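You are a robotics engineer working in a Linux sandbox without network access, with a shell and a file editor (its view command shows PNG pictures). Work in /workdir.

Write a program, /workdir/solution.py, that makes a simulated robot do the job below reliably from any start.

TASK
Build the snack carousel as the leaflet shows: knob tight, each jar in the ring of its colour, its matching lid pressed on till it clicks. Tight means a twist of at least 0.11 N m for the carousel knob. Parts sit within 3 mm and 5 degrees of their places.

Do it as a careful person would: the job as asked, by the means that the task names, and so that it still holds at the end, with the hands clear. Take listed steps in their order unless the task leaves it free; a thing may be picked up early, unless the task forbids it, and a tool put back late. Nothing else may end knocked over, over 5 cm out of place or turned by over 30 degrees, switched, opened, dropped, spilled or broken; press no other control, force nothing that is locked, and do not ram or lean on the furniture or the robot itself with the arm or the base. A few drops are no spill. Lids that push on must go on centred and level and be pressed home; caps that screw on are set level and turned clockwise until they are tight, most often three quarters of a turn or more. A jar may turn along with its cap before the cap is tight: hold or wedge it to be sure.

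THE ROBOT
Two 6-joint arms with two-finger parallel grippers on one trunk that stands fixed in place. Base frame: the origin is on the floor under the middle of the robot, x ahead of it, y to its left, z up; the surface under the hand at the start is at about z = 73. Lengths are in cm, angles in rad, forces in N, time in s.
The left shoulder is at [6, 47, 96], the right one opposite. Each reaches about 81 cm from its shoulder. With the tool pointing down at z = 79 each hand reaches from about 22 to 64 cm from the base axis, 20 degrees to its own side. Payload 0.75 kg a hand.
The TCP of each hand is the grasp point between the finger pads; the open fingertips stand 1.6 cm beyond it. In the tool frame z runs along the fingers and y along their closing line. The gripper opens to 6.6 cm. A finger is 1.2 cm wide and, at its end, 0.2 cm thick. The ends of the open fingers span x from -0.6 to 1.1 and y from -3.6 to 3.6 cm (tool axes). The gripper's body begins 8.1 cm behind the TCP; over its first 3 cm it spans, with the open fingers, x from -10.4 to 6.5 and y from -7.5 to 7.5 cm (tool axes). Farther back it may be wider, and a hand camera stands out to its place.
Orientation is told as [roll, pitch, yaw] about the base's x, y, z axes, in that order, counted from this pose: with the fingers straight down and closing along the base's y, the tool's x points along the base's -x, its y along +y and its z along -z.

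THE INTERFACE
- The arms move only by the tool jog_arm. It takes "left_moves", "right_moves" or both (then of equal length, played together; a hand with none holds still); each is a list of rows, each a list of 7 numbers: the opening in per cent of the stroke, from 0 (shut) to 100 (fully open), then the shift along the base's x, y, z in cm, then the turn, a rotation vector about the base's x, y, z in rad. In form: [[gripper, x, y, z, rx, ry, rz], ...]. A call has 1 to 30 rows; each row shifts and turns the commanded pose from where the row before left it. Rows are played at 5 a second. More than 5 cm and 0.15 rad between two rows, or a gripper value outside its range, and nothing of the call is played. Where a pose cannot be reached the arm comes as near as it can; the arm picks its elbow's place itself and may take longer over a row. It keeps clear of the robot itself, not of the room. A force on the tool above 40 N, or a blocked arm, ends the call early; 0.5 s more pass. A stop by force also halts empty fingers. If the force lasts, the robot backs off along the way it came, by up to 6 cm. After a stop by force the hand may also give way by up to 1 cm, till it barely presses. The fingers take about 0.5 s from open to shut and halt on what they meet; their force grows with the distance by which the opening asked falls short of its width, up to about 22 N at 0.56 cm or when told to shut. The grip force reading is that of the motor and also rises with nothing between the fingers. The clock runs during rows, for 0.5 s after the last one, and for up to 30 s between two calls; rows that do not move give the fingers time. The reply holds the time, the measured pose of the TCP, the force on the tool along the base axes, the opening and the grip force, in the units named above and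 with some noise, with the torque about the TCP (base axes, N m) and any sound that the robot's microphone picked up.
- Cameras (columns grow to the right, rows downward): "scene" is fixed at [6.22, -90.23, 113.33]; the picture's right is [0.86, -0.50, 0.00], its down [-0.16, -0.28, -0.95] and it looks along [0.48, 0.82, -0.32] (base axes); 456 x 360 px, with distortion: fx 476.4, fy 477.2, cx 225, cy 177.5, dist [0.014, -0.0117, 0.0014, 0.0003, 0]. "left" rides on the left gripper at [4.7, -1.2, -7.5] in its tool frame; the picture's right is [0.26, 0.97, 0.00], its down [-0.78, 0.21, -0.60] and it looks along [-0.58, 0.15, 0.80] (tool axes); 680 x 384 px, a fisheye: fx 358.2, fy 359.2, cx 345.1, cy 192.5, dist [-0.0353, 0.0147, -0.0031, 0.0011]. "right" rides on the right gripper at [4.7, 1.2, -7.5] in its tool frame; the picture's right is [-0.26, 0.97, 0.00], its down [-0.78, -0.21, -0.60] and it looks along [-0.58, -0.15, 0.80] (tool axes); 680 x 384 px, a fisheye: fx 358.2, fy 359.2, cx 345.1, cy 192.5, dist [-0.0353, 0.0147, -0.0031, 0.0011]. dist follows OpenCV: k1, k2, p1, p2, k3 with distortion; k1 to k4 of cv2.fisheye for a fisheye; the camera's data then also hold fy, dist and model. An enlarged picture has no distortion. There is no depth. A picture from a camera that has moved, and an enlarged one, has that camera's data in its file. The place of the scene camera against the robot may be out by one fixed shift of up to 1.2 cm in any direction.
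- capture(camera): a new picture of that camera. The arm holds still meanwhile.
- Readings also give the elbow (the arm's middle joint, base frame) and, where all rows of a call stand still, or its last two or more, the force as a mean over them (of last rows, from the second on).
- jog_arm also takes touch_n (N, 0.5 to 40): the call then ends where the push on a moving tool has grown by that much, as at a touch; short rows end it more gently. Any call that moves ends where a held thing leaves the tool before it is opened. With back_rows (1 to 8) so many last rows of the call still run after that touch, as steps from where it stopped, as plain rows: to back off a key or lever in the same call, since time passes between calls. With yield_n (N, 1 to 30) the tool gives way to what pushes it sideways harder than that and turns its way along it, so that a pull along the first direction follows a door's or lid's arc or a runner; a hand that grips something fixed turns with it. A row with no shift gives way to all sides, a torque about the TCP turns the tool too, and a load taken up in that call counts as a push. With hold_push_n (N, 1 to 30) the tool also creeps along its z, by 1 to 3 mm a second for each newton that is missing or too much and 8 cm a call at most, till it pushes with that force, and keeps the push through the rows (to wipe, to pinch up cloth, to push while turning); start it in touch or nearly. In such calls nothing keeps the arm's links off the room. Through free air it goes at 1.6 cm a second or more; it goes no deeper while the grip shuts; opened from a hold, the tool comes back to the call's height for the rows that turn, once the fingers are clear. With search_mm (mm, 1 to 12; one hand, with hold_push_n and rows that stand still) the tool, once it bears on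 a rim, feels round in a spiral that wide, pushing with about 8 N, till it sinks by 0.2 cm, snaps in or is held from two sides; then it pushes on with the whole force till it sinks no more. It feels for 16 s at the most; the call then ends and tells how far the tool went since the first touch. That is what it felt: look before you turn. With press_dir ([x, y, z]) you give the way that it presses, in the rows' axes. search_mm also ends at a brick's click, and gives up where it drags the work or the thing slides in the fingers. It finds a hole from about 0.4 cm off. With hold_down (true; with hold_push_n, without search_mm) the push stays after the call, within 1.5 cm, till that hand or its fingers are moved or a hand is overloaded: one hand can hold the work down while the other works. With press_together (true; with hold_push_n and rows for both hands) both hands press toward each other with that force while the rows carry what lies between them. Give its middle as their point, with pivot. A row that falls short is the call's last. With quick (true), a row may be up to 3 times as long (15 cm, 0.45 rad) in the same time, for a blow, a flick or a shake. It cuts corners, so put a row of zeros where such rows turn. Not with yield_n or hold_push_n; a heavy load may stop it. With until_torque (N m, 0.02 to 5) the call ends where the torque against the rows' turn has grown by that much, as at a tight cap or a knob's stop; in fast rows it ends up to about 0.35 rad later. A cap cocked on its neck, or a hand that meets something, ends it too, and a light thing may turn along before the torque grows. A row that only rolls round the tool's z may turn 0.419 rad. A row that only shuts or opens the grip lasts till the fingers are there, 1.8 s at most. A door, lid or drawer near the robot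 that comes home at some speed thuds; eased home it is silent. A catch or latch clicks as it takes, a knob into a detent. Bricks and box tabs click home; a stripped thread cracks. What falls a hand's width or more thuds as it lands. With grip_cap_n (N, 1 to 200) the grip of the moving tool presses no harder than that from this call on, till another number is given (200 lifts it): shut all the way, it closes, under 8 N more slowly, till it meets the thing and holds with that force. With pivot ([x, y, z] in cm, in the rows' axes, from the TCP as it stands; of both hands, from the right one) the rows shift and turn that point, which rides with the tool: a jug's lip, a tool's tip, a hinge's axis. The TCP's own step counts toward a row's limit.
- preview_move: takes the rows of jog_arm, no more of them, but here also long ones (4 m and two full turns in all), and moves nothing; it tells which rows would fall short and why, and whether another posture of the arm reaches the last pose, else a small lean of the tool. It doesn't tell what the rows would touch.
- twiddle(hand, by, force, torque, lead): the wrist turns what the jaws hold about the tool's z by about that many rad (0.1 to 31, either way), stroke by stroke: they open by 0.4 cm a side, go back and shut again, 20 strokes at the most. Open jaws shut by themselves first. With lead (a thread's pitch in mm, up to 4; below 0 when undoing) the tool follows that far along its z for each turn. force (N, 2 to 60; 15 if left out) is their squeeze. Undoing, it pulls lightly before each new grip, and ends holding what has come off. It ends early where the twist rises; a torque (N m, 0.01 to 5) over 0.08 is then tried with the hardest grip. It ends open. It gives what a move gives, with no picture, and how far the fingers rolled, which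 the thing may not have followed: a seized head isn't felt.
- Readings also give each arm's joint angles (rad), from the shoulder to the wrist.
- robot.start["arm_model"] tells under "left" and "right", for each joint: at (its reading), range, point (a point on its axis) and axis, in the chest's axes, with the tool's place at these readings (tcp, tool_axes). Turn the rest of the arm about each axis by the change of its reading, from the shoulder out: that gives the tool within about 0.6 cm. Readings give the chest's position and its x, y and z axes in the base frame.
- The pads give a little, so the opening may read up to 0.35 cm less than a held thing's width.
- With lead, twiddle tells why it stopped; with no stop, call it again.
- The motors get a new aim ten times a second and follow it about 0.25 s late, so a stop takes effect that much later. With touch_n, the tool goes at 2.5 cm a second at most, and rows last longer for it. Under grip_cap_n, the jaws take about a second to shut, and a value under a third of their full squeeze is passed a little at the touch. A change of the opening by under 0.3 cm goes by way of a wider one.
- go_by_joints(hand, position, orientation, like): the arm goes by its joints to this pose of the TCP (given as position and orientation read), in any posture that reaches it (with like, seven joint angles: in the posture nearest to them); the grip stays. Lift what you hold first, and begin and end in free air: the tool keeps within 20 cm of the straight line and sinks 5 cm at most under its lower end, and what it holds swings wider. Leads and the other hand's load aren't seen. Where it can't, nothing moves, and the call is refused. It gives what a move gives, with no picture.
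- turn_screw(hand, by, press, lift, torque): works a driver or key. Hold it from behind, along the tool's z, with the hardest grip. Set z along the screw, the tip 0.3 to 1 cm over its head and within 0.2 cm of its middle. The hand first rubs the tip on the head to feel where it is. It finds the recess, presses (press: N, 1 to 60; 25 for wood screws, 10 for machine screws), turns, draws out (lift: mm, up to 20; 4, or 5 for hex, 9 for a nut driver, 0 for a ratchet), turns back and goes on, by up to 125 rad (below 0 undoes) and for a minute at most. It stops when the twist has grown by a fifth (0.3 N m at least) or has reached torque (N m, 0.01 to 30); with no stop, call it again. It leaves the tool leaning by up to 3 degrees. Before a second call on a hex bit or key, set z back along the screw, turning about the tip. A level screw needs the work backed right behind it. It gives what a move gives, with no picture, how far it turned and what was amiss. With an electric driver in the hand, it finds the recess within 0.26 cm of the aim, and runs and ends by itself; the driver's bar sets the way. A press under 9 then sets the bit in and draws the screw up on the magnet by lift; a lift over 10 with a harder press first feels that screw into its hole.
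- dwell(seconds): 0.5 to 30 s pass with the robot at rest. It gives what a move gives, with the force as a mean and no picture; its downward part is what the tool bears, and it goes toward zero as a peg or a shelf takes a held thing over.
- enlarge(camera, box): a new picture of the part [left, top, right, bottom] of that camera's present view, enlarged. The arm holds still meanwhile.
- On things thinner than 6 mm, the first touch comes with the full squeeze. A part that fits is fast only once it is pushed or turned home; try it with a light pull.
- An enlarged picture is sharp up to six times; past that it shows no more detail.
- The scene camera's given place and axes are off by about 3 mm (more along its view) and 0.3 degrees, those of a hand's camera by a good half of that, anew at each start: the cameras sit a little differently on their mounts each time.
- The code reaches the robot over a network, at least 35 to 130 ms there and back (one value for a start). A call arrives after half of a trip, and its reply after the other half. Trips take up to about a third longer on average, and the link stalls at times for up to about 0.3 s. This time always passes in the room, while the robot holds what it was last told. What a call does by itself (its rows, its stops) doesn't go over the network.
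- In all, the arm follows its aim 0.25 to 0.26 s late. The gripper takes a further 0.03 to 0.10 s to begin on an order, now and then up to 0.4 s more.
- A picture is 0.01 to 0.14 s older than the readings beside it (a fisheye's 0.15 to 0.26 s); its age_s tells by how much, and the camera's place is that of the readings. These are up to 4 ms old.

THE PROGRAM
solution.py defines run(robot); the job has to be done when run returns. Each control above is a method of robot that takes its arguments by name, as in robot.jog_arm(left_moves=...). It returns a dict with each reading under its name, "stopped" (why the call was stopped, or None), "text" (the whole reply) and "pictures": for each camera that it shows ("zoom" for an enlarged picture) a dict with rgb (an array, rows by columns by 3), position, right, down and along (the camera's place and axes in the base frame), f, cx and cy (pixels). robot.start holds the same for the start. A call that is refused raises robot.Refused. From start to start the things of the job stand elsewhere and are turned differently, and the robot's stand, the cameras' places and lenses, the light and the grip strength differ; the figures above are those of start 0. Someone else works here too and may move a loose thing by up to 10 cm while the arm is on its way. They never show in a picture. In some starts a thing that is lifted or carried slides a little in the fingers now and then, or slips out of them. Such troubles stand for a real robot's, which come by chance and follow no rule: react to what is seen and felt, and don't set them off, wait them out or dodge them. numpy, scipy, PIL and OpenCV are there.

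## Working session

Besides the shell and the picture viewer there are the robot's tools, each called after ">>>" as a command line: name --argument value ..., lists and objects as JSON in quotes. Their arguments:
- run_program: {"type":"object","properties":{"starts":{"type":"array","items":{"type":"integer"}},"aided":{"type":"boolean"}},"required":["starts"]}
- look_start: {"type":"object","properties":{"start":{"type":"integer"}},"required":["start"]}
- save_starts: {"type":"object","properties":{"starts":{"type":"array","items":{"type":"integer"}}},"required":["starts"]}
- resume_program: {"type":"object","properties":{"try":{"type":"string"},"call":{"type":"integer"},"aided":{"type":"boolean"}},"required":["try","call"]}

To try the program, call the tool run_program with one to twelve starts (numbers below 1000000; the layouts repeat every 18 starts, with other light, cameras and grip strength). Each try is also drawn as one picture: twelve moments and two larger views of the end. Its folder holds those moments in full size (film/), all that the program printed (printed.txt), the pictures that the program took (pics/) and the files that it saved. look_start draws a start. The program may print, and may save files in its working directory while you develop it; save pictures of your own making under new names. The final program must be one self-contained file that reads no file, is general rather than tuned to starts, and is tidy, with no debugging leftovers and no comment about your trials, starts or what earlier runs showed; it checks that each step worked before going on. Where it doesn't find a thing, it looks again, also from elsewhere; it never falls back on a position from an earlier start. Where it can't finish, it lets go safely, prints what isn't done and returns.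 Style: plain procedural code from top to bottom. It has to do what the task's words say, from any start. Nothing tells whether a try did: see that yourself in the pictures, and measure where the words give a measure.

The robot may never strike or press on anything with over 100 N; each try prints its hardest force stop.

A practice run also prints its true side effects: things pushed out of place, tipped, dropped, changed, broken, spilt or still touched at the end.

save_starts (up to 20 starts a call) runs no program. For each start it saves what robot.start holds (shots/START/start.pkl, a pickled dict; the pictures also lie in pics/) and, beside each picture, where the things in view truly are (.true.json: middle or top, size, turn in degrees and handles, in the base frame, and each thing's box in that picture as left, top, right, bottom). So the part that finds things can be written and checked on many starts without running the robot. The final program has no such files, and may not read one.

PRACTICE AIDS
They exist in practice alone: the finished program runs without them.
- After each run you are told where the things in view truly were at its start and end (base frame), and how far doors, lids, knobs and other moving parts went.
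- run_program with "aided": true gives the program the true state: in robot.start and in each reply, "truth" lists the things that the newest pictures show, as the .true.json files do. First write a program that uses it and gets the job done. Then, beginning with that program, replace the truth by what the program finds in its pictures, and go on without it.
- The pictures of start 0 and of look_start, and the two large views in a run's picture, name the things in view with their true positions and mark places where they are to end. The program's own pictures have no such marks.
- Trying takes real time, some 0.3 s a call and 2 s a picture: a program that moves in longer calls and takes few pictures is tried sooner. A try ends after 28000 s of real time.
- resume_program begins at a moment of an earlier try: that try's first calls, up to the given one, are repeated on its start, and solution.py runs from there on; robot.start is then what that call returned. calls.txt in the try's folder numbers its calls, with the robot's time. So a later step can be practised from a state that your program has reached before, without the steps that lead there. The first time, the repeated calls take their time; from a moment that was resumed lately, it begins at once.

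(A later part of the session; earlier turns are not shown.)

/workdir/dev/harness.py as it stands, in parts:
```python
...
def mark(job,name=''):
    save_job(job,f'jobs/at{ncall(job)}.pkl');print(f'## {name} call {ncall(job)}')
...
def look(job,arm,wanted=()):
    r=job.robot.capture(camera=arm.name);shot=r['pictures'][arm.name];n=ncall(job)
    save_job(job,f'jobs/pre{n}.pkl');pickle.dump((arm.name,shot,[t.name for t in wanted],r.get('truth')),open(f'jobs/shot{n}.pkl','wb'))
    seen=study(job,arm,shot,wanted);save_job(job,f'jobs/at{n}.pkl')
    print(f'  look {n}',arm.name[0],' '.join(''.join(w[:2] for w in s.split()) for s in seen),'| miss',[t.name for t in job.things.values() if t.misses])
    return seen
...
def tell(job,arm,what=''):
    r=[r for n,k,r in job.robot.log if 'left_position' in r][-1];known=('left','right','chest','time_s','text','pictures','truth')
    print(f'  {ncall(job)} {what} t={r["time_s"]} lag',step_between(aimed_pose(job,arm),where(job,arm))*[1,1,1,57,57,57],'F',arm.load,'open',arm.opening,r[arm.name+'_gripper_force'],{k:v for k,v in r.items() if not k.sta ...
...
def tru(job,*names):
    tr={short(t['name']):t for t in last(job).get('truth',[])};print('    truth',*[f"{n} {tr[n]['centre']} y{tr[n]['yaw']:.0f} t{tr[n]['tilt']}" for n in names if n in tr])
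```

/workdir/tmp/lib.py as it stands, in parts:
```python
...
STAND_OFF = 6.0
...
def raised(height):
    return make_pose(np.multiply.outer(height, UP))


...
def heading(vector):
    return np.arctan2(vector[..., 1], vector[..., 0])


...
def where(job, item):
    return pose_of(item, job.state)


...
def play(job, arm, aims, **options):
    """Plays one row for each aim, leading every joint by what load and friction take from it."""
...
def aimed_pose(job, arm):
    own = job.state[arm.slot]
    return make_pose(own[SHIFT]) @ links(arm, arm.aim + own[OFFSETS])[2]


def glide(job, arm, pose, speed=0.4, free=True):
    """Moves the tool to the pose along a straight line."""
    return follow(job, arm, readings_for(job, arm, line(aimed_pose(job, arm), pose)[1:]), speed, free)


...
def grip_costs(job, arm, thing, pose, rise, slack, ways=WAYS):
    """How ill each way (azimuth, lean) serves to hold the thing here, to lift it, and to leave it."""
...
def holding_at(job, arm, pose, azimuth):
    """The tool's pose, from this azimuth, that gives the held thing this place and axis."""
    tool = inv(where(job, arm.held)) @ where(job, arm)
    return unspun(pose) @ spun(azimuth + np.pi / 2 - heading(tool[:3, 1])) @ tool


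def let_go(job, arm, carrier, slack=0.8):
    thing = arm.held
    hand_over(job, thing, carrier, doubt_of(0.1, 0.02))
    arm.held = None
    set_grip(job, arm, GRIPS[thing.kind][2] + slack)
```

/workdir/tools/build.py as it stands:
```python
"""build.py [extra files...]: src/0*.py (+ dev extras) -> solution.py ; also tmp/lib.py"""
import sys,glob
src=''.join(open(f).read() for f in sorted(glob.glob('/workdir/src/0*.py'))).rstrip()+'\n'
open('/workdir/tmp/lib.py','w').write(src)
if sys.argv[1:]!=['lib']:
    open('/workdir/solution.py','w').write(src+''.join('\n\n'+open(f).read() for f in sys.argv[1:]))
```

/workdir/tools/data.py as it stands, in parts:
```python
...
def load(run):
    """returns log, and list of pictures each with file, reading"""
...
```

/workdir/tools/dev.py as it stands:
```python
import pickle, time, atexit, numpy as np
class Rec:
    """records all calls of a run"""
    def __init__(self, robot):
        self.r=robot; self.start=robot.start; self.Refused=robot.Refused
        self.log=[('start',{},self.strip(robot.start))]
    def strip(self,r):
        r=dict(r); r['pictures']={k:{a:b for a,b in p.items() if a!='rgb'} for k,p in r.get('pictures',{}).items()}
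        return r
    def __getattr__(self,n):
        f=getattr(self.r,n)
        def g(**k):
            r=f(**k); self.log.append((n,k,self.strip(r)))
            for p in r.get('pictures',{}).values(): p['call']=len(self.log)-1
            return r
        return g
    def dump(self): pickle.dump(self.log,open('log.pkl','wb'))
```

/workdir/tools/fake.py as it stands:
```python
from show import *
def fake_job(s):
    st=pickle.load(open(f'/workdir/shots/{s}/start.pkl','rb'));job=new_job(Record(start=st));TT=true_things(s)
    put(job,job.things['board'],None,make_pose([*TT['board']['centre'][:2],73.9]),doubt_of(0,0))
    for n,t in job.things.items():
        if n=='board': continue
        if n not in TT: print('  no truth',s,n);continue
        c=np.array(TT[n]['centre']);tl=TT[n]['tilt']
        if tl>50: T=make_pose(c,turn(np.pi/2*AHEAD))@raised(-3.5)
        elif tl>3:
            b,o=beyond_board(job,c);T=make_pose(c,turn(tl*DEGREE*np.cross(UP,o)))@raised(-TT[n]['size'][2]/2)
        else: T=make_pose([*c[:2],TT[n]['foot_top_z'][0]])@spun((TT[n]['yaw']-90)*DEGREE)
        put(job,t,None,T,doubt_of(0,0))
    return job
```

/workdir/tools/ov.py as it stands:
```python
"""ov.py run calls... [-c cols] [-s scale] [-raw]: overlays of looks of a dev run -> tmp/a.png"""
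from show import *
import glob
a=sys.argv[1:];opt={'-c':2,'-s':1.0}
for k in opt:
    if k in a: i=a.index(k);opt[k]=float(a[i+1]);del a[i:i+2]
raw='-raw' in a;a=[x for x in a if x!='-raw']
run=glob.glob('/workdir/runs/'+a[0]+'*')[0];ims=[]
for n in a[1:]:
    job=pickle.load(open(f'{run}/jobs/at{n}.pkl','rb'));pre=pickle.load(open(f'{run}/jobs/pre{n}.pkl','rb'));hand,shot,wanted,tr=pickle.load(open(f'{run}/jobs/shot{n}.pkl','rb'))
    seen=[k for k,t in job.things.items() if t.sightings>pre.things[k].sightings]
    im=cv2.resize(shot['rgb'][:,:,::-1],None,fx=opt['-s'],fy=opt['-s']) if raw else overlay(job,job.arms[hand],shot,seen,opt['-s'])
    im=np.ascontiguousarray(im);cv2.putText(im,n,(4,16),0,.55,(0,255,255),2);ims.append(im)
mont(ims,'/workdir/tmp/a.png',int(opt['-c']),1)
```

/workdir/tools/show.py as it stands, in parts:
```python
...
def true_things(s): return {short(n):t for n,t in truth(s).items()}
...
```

>>> resume_program --try "017_start0" --call 200 --aided true

```text
start 0: the program ran to its end; ended at 565 s after 49 calls; force stops 0; side effects: carousel green lid is still touched; picture: runs/018_start0/film.png
truly, at the start (base frame, cm): carousel base middle [47.0, 0.0, 81.0], turned -90.0 degrees; bearing ring middle [28.8, -2.6, 74.3], turned 178.0 degrees; carousel turntable middle [48.0, 24.5, 75.8], turned -65.0 degrees; carousel column middle [29.5, 22.6, 76.9], turned 38.0 degrees; red snack jar middle [56.7, -21.2, 77.4], turned -23.0 degrees; yellow snack jar middle [72.6, -31.0, 76.5], turned 151.0 degrees; green snack jar middle [58.0, -44.8, 76.5], turned -94.0 degrees; blue snack jar middle [46.5, -21.4, 77.4], turned 105.0 degrees; purple snack jar middle [58.4, -33.7, 77.4], turned -86.0 degrees; carousel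 knob middle [30.8, 34.0, 75.5], turned 76.0 degrees; red jar lid middle [34.5, -24.2, 75.2], turned 13.0 degrees; yellow jar lid middle [46.6, -29.8, 75.2], turned 112.0 degrees; green jar lid middle [36.2, -35.2, 75.2], turned -108.0 degrees; blue jar lid middle [41.3, -44.6, 74.3], turned 83.0 degrees; purple jar lid middle [35.0, -16.4, 75.2], turned 177.0 degrees; carousel board middle [43.5, 0.0, 73.4], turned -90.0 degrees
truly, at the end (base frame, cm): carousel base middle [47.0, -0.2, 81.0], turned -92.0 degrees; carousel turntable middle [47.0, -0.2, 78.7], turned 176.0 degrees; carousel column middle [47.0, -0.1, 83.6], turned -73.0 degrees; red snack jar middle [56.7, -21.2, 77.4], turned -23.0 degrees; yellow snack jar middle [72.6, -31.0, 76.5], turned 151.0 degrees; green snack jar middle [42.4, -5.5, 80.8], turned -47.0 degrees; blue snack jar middle [46.5, -21.4, 77.4], turned 105.0 degrees; purple snack jar middle [58.4, -33.7, 77.4], turned -87.0 degrees; carousel knob middle [47.0, -0.2, 88.4], turned 25.0 degrees; red jar lid middle [34.5, -24.2, 75.2], turned 13.0 degrees; yellow jar lid middle [46.6, -29.8, 75.2], turned 112.0 degrees; green jar lid middle [42.3, -5.3, 87.1], turned -18.0 degrees; blue jar lid middle [41.3, -44.6, 74.3], turned 83.0 degrees; purple jar lid middle [35.0, -16.4, 75.2], turned 177.0 degrees; carousel board middle [43.5, 0.0, 73.4], turned -90.0 degrees; carousel leaflet middle [75.0, 6.3, 86.3], turned -85.0 degrees
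  209 swept t=490.6 lag [ 0.4   0.06  0.65  0.3  -0.52  0.16] F [-2.9  -6.3   6.3  -0.16 -0.04  0.12] open 0.0 16.9 {}
    truth turntable [47.0, -0.1, 78.7] y176 t2 base [47.0, -0.2, 81.0] y-92 t0
    truth turntable [47.0, -0.2, 78.7] y176 t2 base [47.0, -0.2, 81.0] y-92 t0
    truth turntable [47.0, -0.2, 78.7] y176 t2 base [47.0, -0.2, 81.0] y-92 t0
  look 212 r bo tu yeli puli reja yeja blja puja co kn | miss ['bearing']
176.49926260350105
## turned call 212
[0. 5.]
  look 214 r grja puja | miss ['bearing']
  look 216 r grja puja | miss ['bearing']
  look 220 r grja puja | miss ['bearing']
  220 picked t=510.2 lag [ 0.05  0.05 -0.    0.07 -0.04 -0.1 ] F [-0.1  -0.9  -4.7   0.07 -0.13 -0.02] open 5.28 22.2 {}
    truth green jar [58.0, -44.8, 79.2] y-94 t0
## picked call 220
  look 222 r bo tu reja grja co kn | miss ['bearing']
  look 224 r bo tu reja grja co | miss ['bearing']
  226 over t=523.7 lag [ 0.01 -0.    0.01  0.01 -0.02 -0.  ] F [-2.1  -3.8  -0.2  -0.06  0.12  0.07] open 5.28 21.6 {}
    truth green jar [42.5, -5.4, 81.9] y-47 t1 turntable [47.0, -0.2, 78.7] y176 t2
[-4.52 -5.39  8.25]
## over call 226
  227 z0.6 t=525.3 lag [-0.04 -0.22  0.09 -0.27  0.02 -0.1 ] F [-3.5  -3.2   1.4  -0.05 -0.04 -0.01] open 5.28 21.4 {}
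    truth green jar [42.4, -5.6, 81.4] y-47 t2 turntable [47.0, -0.2, 78.7] y176 t2
  228 z-0.1 t=527.0 lag [-0.01 -0.13  0.14 -0.23  0.07 -0.1 ] F [-2.9  -4.3   2.6  -0.08 -0.02 -0.08] open 5.28 21.3 {}
    truth green jar [42.4, -5.5, 80.8] y-47 t2 turntable [47.0, -0.2, 78.7] y176 t2
  look 231 r bo tu reja yeja grja co kn | miss ['bearing']
    truth green jar [42.4, -5.5, 80.8] y-47 t2 turntable [47.0, -0.2, 78.7] y176 t2
  look 233 r bo tu yeli reja yeja grja blja puja co kn | miss ['bearing']
## done call 233
[-40.   5.]
  look 235 r yeli grli blli reja blja | miss ['bearing']
  look 237 r yeli grli blli blja | miss ['bearing']
  look 241 r yeli grli blli blja | miss ['bearing']
  241 picked t=548.7 lag [ 0.03 -0.06  0.02 -0.04 -0.05  0.03] F [-1.   -0.1  -5.2   0.06 -0.09 -0.08] open 1.65 21.8 {}
    truth green lid [36.0, -35.4, 78.2] y-109 t0
## picked call 241
  look 243 r bo tu grli reja yeja puja kn | miss ['bearing']
  look 245 r bo tu grli reja yeja grja kn | miss ['bearing']
  249 over t=565.4 lag [ 0.01  0.    0.01  0.02 -0.02 -0.  ] F [ 4.3   5.6  -2.3  -0.08  0.02  0.12] open 1.65 22.3 {}
    truth green lid [42.3, -5.3, 87.1] y-18 t2 turntable [47.0, -0.2, 78.7] y176 t2
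[-4.62 -5.19 13.28]
## over call 249
```

```bash
cd /workdir && head -12 runs/018_start0/printed.txt | cut -c1-170; cd tools && python3 ov.py 018 212 214 216 224 231 237 243 245 233 -c 3 -s 0.8
```

```text
  look 202 r bo tu yeli puli reja yeja blja puja co kn | miss ['bearing']
    truth turntable [47.0, -0.2, 78.7] y-134 t2 base [47.0, -0.2, 81.0] y-92 t0
135.9207444345931 243.9207444345931
  look 204 r bo tu | miss ['bearing']
  205 h0.5 t=481.1 lag [ 0.03  0.01  0.02  0.03 -0.04 -0.02] F [ 1.5   0.9   2.6  -0.06  0.13 -0.01] open 0.0 17.5 {}
    truth turntable [47.0, -0.2, 78.7] y-134 t2 base [47.0, -0.2, 81.0] y-92 t0
  206 h0 t=482.6 lag [ 0.04 -0.02  0.04  0.07 -0.19  0.01] F [-4.8  -5.1   4.2  -0.1   0.08  0.07] open 0.0 17.1 {}
    truth turntable [47.0, -0.2, 78.7] y-135 t1 base [47.0, -0.2, 81.0] y-92 t0
  207 h-0.4 t=484.0 lag [ 0.14  0.05  0.31  0.36 -0.37 -0.26] F [-4.1  -3.7   5.1  -0.02  0.15 -0.1 ] open 0.0 17.8 {}
    truth turntable [47.0, -0.2, 78.7] y-134 t2 base [47.0, -0.2, 81.0] y-92 t0
  208 h-0.8 t=485.4 lag [ 0.27  0.13  0.66  0.44 -0.83  0.07] F [-2.2  -4.8   8.7  -0.16  0.14  0.  ] open 0.0 17.3 {}
    truth turntable [47.0, -0.2, 78.8] y-134 t2 base [47.0, -0.2, 81.0] y-92 t0
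```

View /workdir/tmp/a.png

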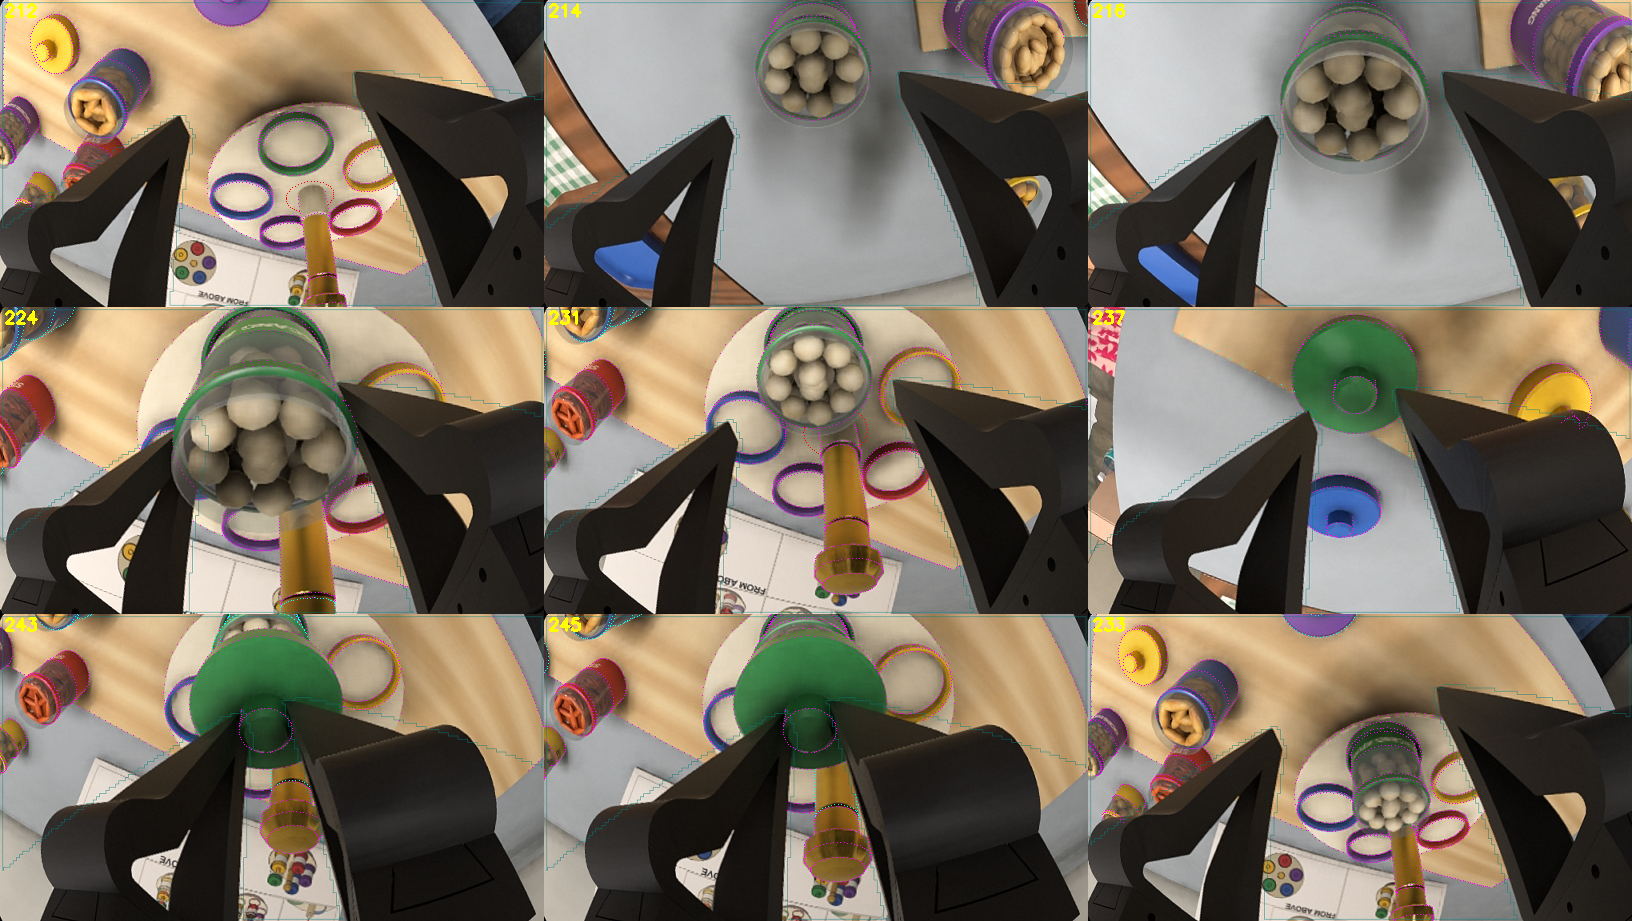

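```bash
cd /workdir
cat > dev/e5.py <<'E'
RESUME=('018_start0',249)
def main(job):
    L,R=job.arms.values();T=job.things;base=T['base'];tt=T['turntable'];t=T['green lid']
    az=heading(where(job,R)[:3,1])-np.pi/2;at=lambda z:where(job,T['green jar'])@raised(z)
    h=lambda:(inv(where(job,T['green jar']))@where(job,t))[:3,3]
    for z in(7.3,6.7,6.2,5.8):
        glide(job,R,holding_at(job,R,at(z),az),.12,False);tell(job,R,f'z{z} {h()}');tru(job,t.name,'green jar')
    mark(job)
    for F in range(3,34,3):
        R.burden=-F;r=play(job,R,[R.aim]*3);tell(job,R,f'F{F} {h()}');tru(job,t.name,'green jar','base')
        if 'click' in r['text'] or r['stopped']: print(r['text'][-300:]);break
    while R.burden<0:
        R.burden=min(R.burden+6,0);play(job,R,[R.aim])
    tell(job,R,f'off {h()}');let_go(job,R,T['green jar']);glide(job,R,aimed_pose(job,R)@raised(-STAND_OFF));look(job,R);tru(job,t.name,'green jar','base');print(h());mark(job)
E
python3 tools/build.py dev/harness.py dev/e5.py
```

```text
(no output)
```

>>> resume_program --try "018_start0" --call 249 --aided true

```text
start 0: the program ran to its end; ended at 594 s after 24 calls; force stops 0; side effects: none; picture: runs/019_start0/film.png
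truly, at the start (base frame, cm): carousel base middle [47.0, 0.0, 81.0], turned -90.0 degrees; bearing ring middle [28.8, -2.6, 74.3], turned 178.0 degrees; carousel turntable middle [48.0, 24.5, 75.8], turned -65.0 degrees; carousel column middle [29.5, 22.6, 76.9], turned 38.0 degrees; red snack jar middle [56.7, -21.2, 77.4], turned -23.0 degrees; yellow snack jar middle [72.6, -31.0, 76.5], turned 151.0 degrees; green snack jar middle [58.0, -44.8, 76.5], turned -94.0 degrees; blue snack jar middle [46.5, -21.4, 77.4], turned 105.0 degrees; purple snack jar middle [58.4, -33.7, 77.4], turned -86.0 degrees; carousel knob middle [30.8, 34.0, 75.5], turned 76.0 degrees; red jar lid middle [34.5, -24.2, 75.2], turned 13.0 degrees; yellow jar lid middle [46.6, -29.8, 75.2], turned 112.0 degrees; green jar lid middle [36.2, -35.2, 75.2], turned -108.0 degrees; blue jar lid middle [41.3, -44.6, 74.3], turned 83.0 degrees; purple jar lid middle [35.0, -16.4, 75.2], turned 177.0 degrees; carousel board middle [43.5, 0.0, 73.4], turned -90.0 degrees
truly, at the end (base frame, cm): carousel base middle [47.0, -0.2, 81.0], turned -92.0 degrees; carousel turntable middle [47.0, -0.2, 78.7], turned 173.0 degrees; carousel column middle [47.0, -0.2, 83.7], turned -77.0 degrees; red snack jar middle [56.7, -21.2, 77.4], turned -23.0 degrees; yellow snack jar middle [72.6, -31.0, 76.5], turned 151.0 degrees; green snack jar middle [42.3, -5.3, 80.6], turned -46.0 degrees; blue snack jar middle [46.5, -21.4, 77.4], turned 105.0 degrees; purple snack jar middle [58.4, -33.7, 77.4], turned -87.0 degrees; carousel knob middle [47.0, -0.2, 88.4], turned 25.0 degrees; red jar lid middle [34.5, -24.2, 75.2], turned 13.0 degrees; yellow jar lid middle [46.6, -29.8, 75.2], turned 112.0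 degrees; green jar lid middle [42.2, -5.3, 84.5], turned -22.0 degrees; blue jar lid middle [41.3, -44.6, 74.3], turned 83.0 degrees; purple jar lid middle [35.0, -16.4, 75.2], turned 177.0 degrees; carousel board middle [43.5, 0.0, 73.4], turned -90.0 degrees; carousel leaflet middle [75.0, 6.3, 86.3], turned -85.0 degrees
reen lid [42.2, -5.3, 84.5] y-19 t2 green jar [42.3, -5.3, 80.6] y-44 t2 base [47.0, -0.1, 81.0] y-92 t0
  257 F12 [-0.05 -0.01  5.83] t=577.0 lag [-0.03 -0.05  0.04  0.04 -0.14 -0.04] F [-1.6  -1.6   8.3   0.11  0.01  0.01] open 1.62 22.4 {}
    truth green lid [42.2, -5.4, 84.5] y-19 t2 green jar [42.3, -5.4, 80.6] y-44 t2 base [47.0, -0.1, 81.0] y-92 t0
  258 F15 [-0.14 -0.    5.66] t=578.2 lag [-0.08 -0.1  -0.14 -0.13  0.01 -0.04] F [ 2.    3.   11.9  -0.03  0.14  0.  ] open 1.62 22.3 {}
    truth green lid [42.2, -5.4, 84.5] y-19 t2 green jar [42.3, -5.4, 80.6] y-44 t2 base [47.0, -0.1, 81.0] y-92 t0
  259 F18 [-0.16 -0.    5.55] t=579.4 lag [-0.1  -0.12 -0.25 -0.22  0.08 -0.04] F [-3.3  -3.   13.2   0.09 -0.05 -0.03] open 1.62 21.8 {'heard': 'snap'}
    truth green lid [42.2, -5.4, 84.4] y-20 t2 green jar [42.3, -5.4, 80.6] y-44 t2 base [47.0, -0.2, 81.0] y-92 t0
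  260 F21 [-0.18  0.    5.45] t=580.6 lag [-0.1  -0.13 -0.35 -0.35  0.19 -0.04] F [ 1.9   2.5  15.5   0.05  0.04 -0.06] open 1.62 21.7 {}
    truth green lid [42.2, -5.4, 84.4] y-20 t2 green jar [42.3, -5.4, 80.6] y-45 t2 base [47.0, -0.2, 81.0] y-92 t0
  261 F24 [-0.23  0.01  5.28] t=581.9 lag [-0.13 -0.16 -0.52 -0.44  0.26 -0.04] F [ 2.2   2.   20.3   0.02  0.11  0.  ] open 1.62 21.6 {}
    truth green lid [42.1, -5.4, 84.4] y-20 t2 green jar [42.3, -5.4, 80.5] y-45 t2 base [47.0, -0.2, 81.0] y-92 t0
  262 F27 [-0.23  0.01  5.27] t=583.1 lag [-0.14 -0.17 -0.53 -0.35  0.19 -0.03] F [ 5.8   7.8  25.1  -0.11  0.27  0.01] open 1.65 22.2 {}
    truth green lid [42.1, -5.4, 84.4] y-20 t2 green jar [42.3, -5.4, 80.5] y-45 t2 base [47.0, -0.2, 81.0] y-92 t0
  263 F30 [-0.23  0.01  5.27] t=584.3 lag [-0.14 -0.17 -0.53 -0.35  0.19 -0.03] F [ 0.6   1.3  25.6  -0.07  0.09 -0.05] open 1.65 22.4 {}
    truth green lid [42.1, -5.4, 84.4] y-20 t2 green jar [42.2, -5.4, 80.5] y-45 t2 base [47.0, -0.2, 81.0] y-92 t0
  264 F33 [-0.28  0.05  5.27] t=585.5 lag [-0.19 -0.17 -0.53 -0.37  0.35 -0.07] F [-1.5  -0.9  28.7   0.09 -0.01 -0.01] open 1.65 21.9 {}
    truth green lid [42.1, -5.4, 84.4] y-20 t2 green jar [42.2, -5.4, 80.5] y-45 t2 base [47.0, -0.2, 81.0] y-92 t0
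  270 off [-0.25  0.09  5.36] t=590.7 lag [-0.19 -0.12 -0.44 -0.39  0.5  -0.11] F [ 2.    2.3   4.6  -0.14  0.33  0.01] open 1.65 22.0 {}
  look 273 r bo grli reja yeja puja co kn | miss ['bearing']
    truth green lid [42.2, -5.3, 84.5] y-22 t2 green jar [42.3, -5.3, 80.6] y-46 t2 base [47.0, -0.2, 81.0] y-92 t0
[-0.02  0.17  5.45]
##  call 273
```

```bash
cd /workdir && head -16 runs/019_start0/printed.txt | cut -c1-190; python3 - <<'E'
import pickle
for r in ('014','015','016','017','018','019'):
    for i,(n,k,x) in enumerate(pickle.load(open(f'/workdir/runs/{r}_start0/log.pkl','rb'))):
        if 'heard' in x: print(r,i,n,x['heard'])
E
cd tools; python3 ov.py 019 273 -c 1 -s 1.3
```

```text
  250 z7.3 [-0.04 -0.02  7.29] t=567.4 lag [-0.01 -0.04 -0.01 -0.01 -0.01  0.21] F [ 2.7   1.9   2.2  -0.14  0.06  0.09] open 1.65 22.2 {}
    truth green lid [42.2, -5.3, 86.0] y-18 t2 green jar [42.4, -5.5, 80.7] y-44 t2
  251 z6.7 [-0.02 -0.    6.87] t=569.0 lag [-0.02 -0.01  0.17  0.08 -0.08  0.23] F [ 1.6   2.    3.2  -0.11  0.07  0.03] open 1.65 22.1 {}
    truth green lid [42.2, -5.3, 85.5] y-18 t2 green jar [42.4, -5.5, 80.7] y-44 t2
  252 z6.2 [0.1  0.02 6.11] t=570.5 lag [ 0.04  0.08 -0.09  0.05 -0.03  0.14] F [ 1.1   1.4   3.8  -0.09  0.07  0.12] open 1.65 21.9 {}
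    truth green lid [42.3, -5.2, 84.9] y-18 t2 green jar [42.4, -5.3, 80.7] y-44 t2
  253 z5.8 [0.14 0.03 5.92] t=572.0 lag [ 0.05  0.11  0.12  0.23 -0.18  0.15] F [ 1.9   2.7   5.9  -0.11  0.03  0.09] open 1.65 21.7 {}
    truth green lid [42.3, -5.2, 84.7] y-18 t2 green jar [42.4, -5.3, 80.7] y-44 t2
##  call 253
  254 F3 [0.07 0.03 5.83] t=573.2 lag [ 0.01  0.07  0.02  0.14 -0.1   0.15] F [ 4.    4.5   8.3  -0.12  0.07  0.08] open 1.65 21.9 {}
    truth green lid [42.3, -5.2, 84.6] y-18 t2 green jar [42.3, -5.3, 80.6] y-44 t2 base [47.0, -0.2, 81.0] y-92 t0
  255 F6 [-0.06  0.04  5.76] t=574.5 lag [-0.06 -0.02 -0.04 -0.06  0.09 -0.08] F [0.7  0.1  6.6  0.03 0.06 0.1 ] open 1.65 22.1 {}
    truth green lid [42.2, -5.3, 84.6] y-19 t2 green jar [42.3, -5.3, 80.6] y-44 t2 base [47.0, -0.2, 81.0] y-92 t0
  256 F9 [-0.09  0.04  5.75] t=575.7 lag [-0.08 -0.05 -0.05 -0.02  0.05 -0.07] F [ 4.6   5.6  10.2  -0.14  0.17  0.07] open 1.65 21.6 {}
    truth green lid [42.2, -5.3, 84.5] y-19 t2 green jar [42.3, -5.3, 80.6] y-44 t2 base [47.0, -0.1, 81.0] y-92 t0
  257 F12 [-0.05 -0.01  5.83] t=577.0 lag [-0.03 -0.05  0.04  0.04 -0.14 -0.04] F [-1.6  -1.6   8.3   0.11  0.01  0.01] open 1.62 22.4 {}
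019 10 jog_arm snap
```

View /workdir/tmp/a.png

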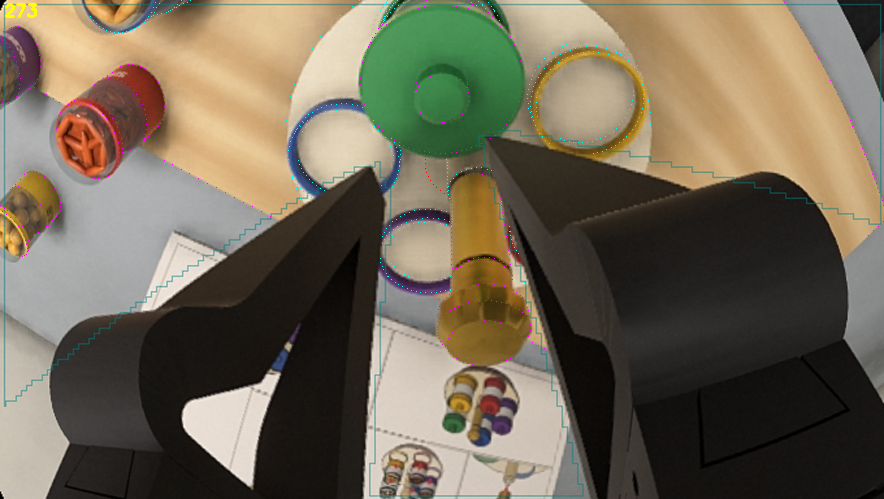

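```bash
cd /workdir
cd tools; python3 - <<'E'
from fake import *
job=fake_job(12);L,R=job.arms.values();T=job.things
for n,t in T.items(): print(n,where(job,t)[:3,3])
a=grip_costs(job,R,T['red jar'],where(job,T['red jar']),3,1.2).reshape(-1,36);print(a.min(1),a.argmin(1)*10-180,job.leaflet_end)
import glob,json
for s in range(18):
    TT=true_things(s);b=TT['board']['centre']
    print(s,b[:2],[(t['centre'],t['size'],t['yaw']) for n,t in TT.items() if 'leaf' in n],[(n,t['centre'][:2]) for n,t in TT.items() if t['centre'][0]>b[0]+17 and 'leaf' not in n])
E
```

```text
board [48.5  5.  73.9]
base [52.   5.  73.9]
turntable [53.  29.5 73.9]
red lid [31.42  4.2  73.92]
yellow lid [ 50.1 -40.7  73. ]
green lid [ 37.4 -26.2  73.9]
blue lid [ 55.  -32.2  73.9]
purple lid [ 43.7 -11.5  73.9]
red jar [ 76.2 -21.6  73. ]
yellow jar [ 52.3 -11.5  73.9]
green jar [ 34.6 -13.1  73.9]
blue jar [ 52.3 -20.2  73.9]
purple jar [ 64.  -32.7  73.9]
bearing [34.6 41.9 73.9]
column [32.4 19.7 73.9]
knob [31.9 34.4 73.9]Traceback (most recent call last):
  File "<stdin>", line 4, in <module>
AttributeError: 'types.SimpleNamespace' object has no attribute 'leaflet_end'
```

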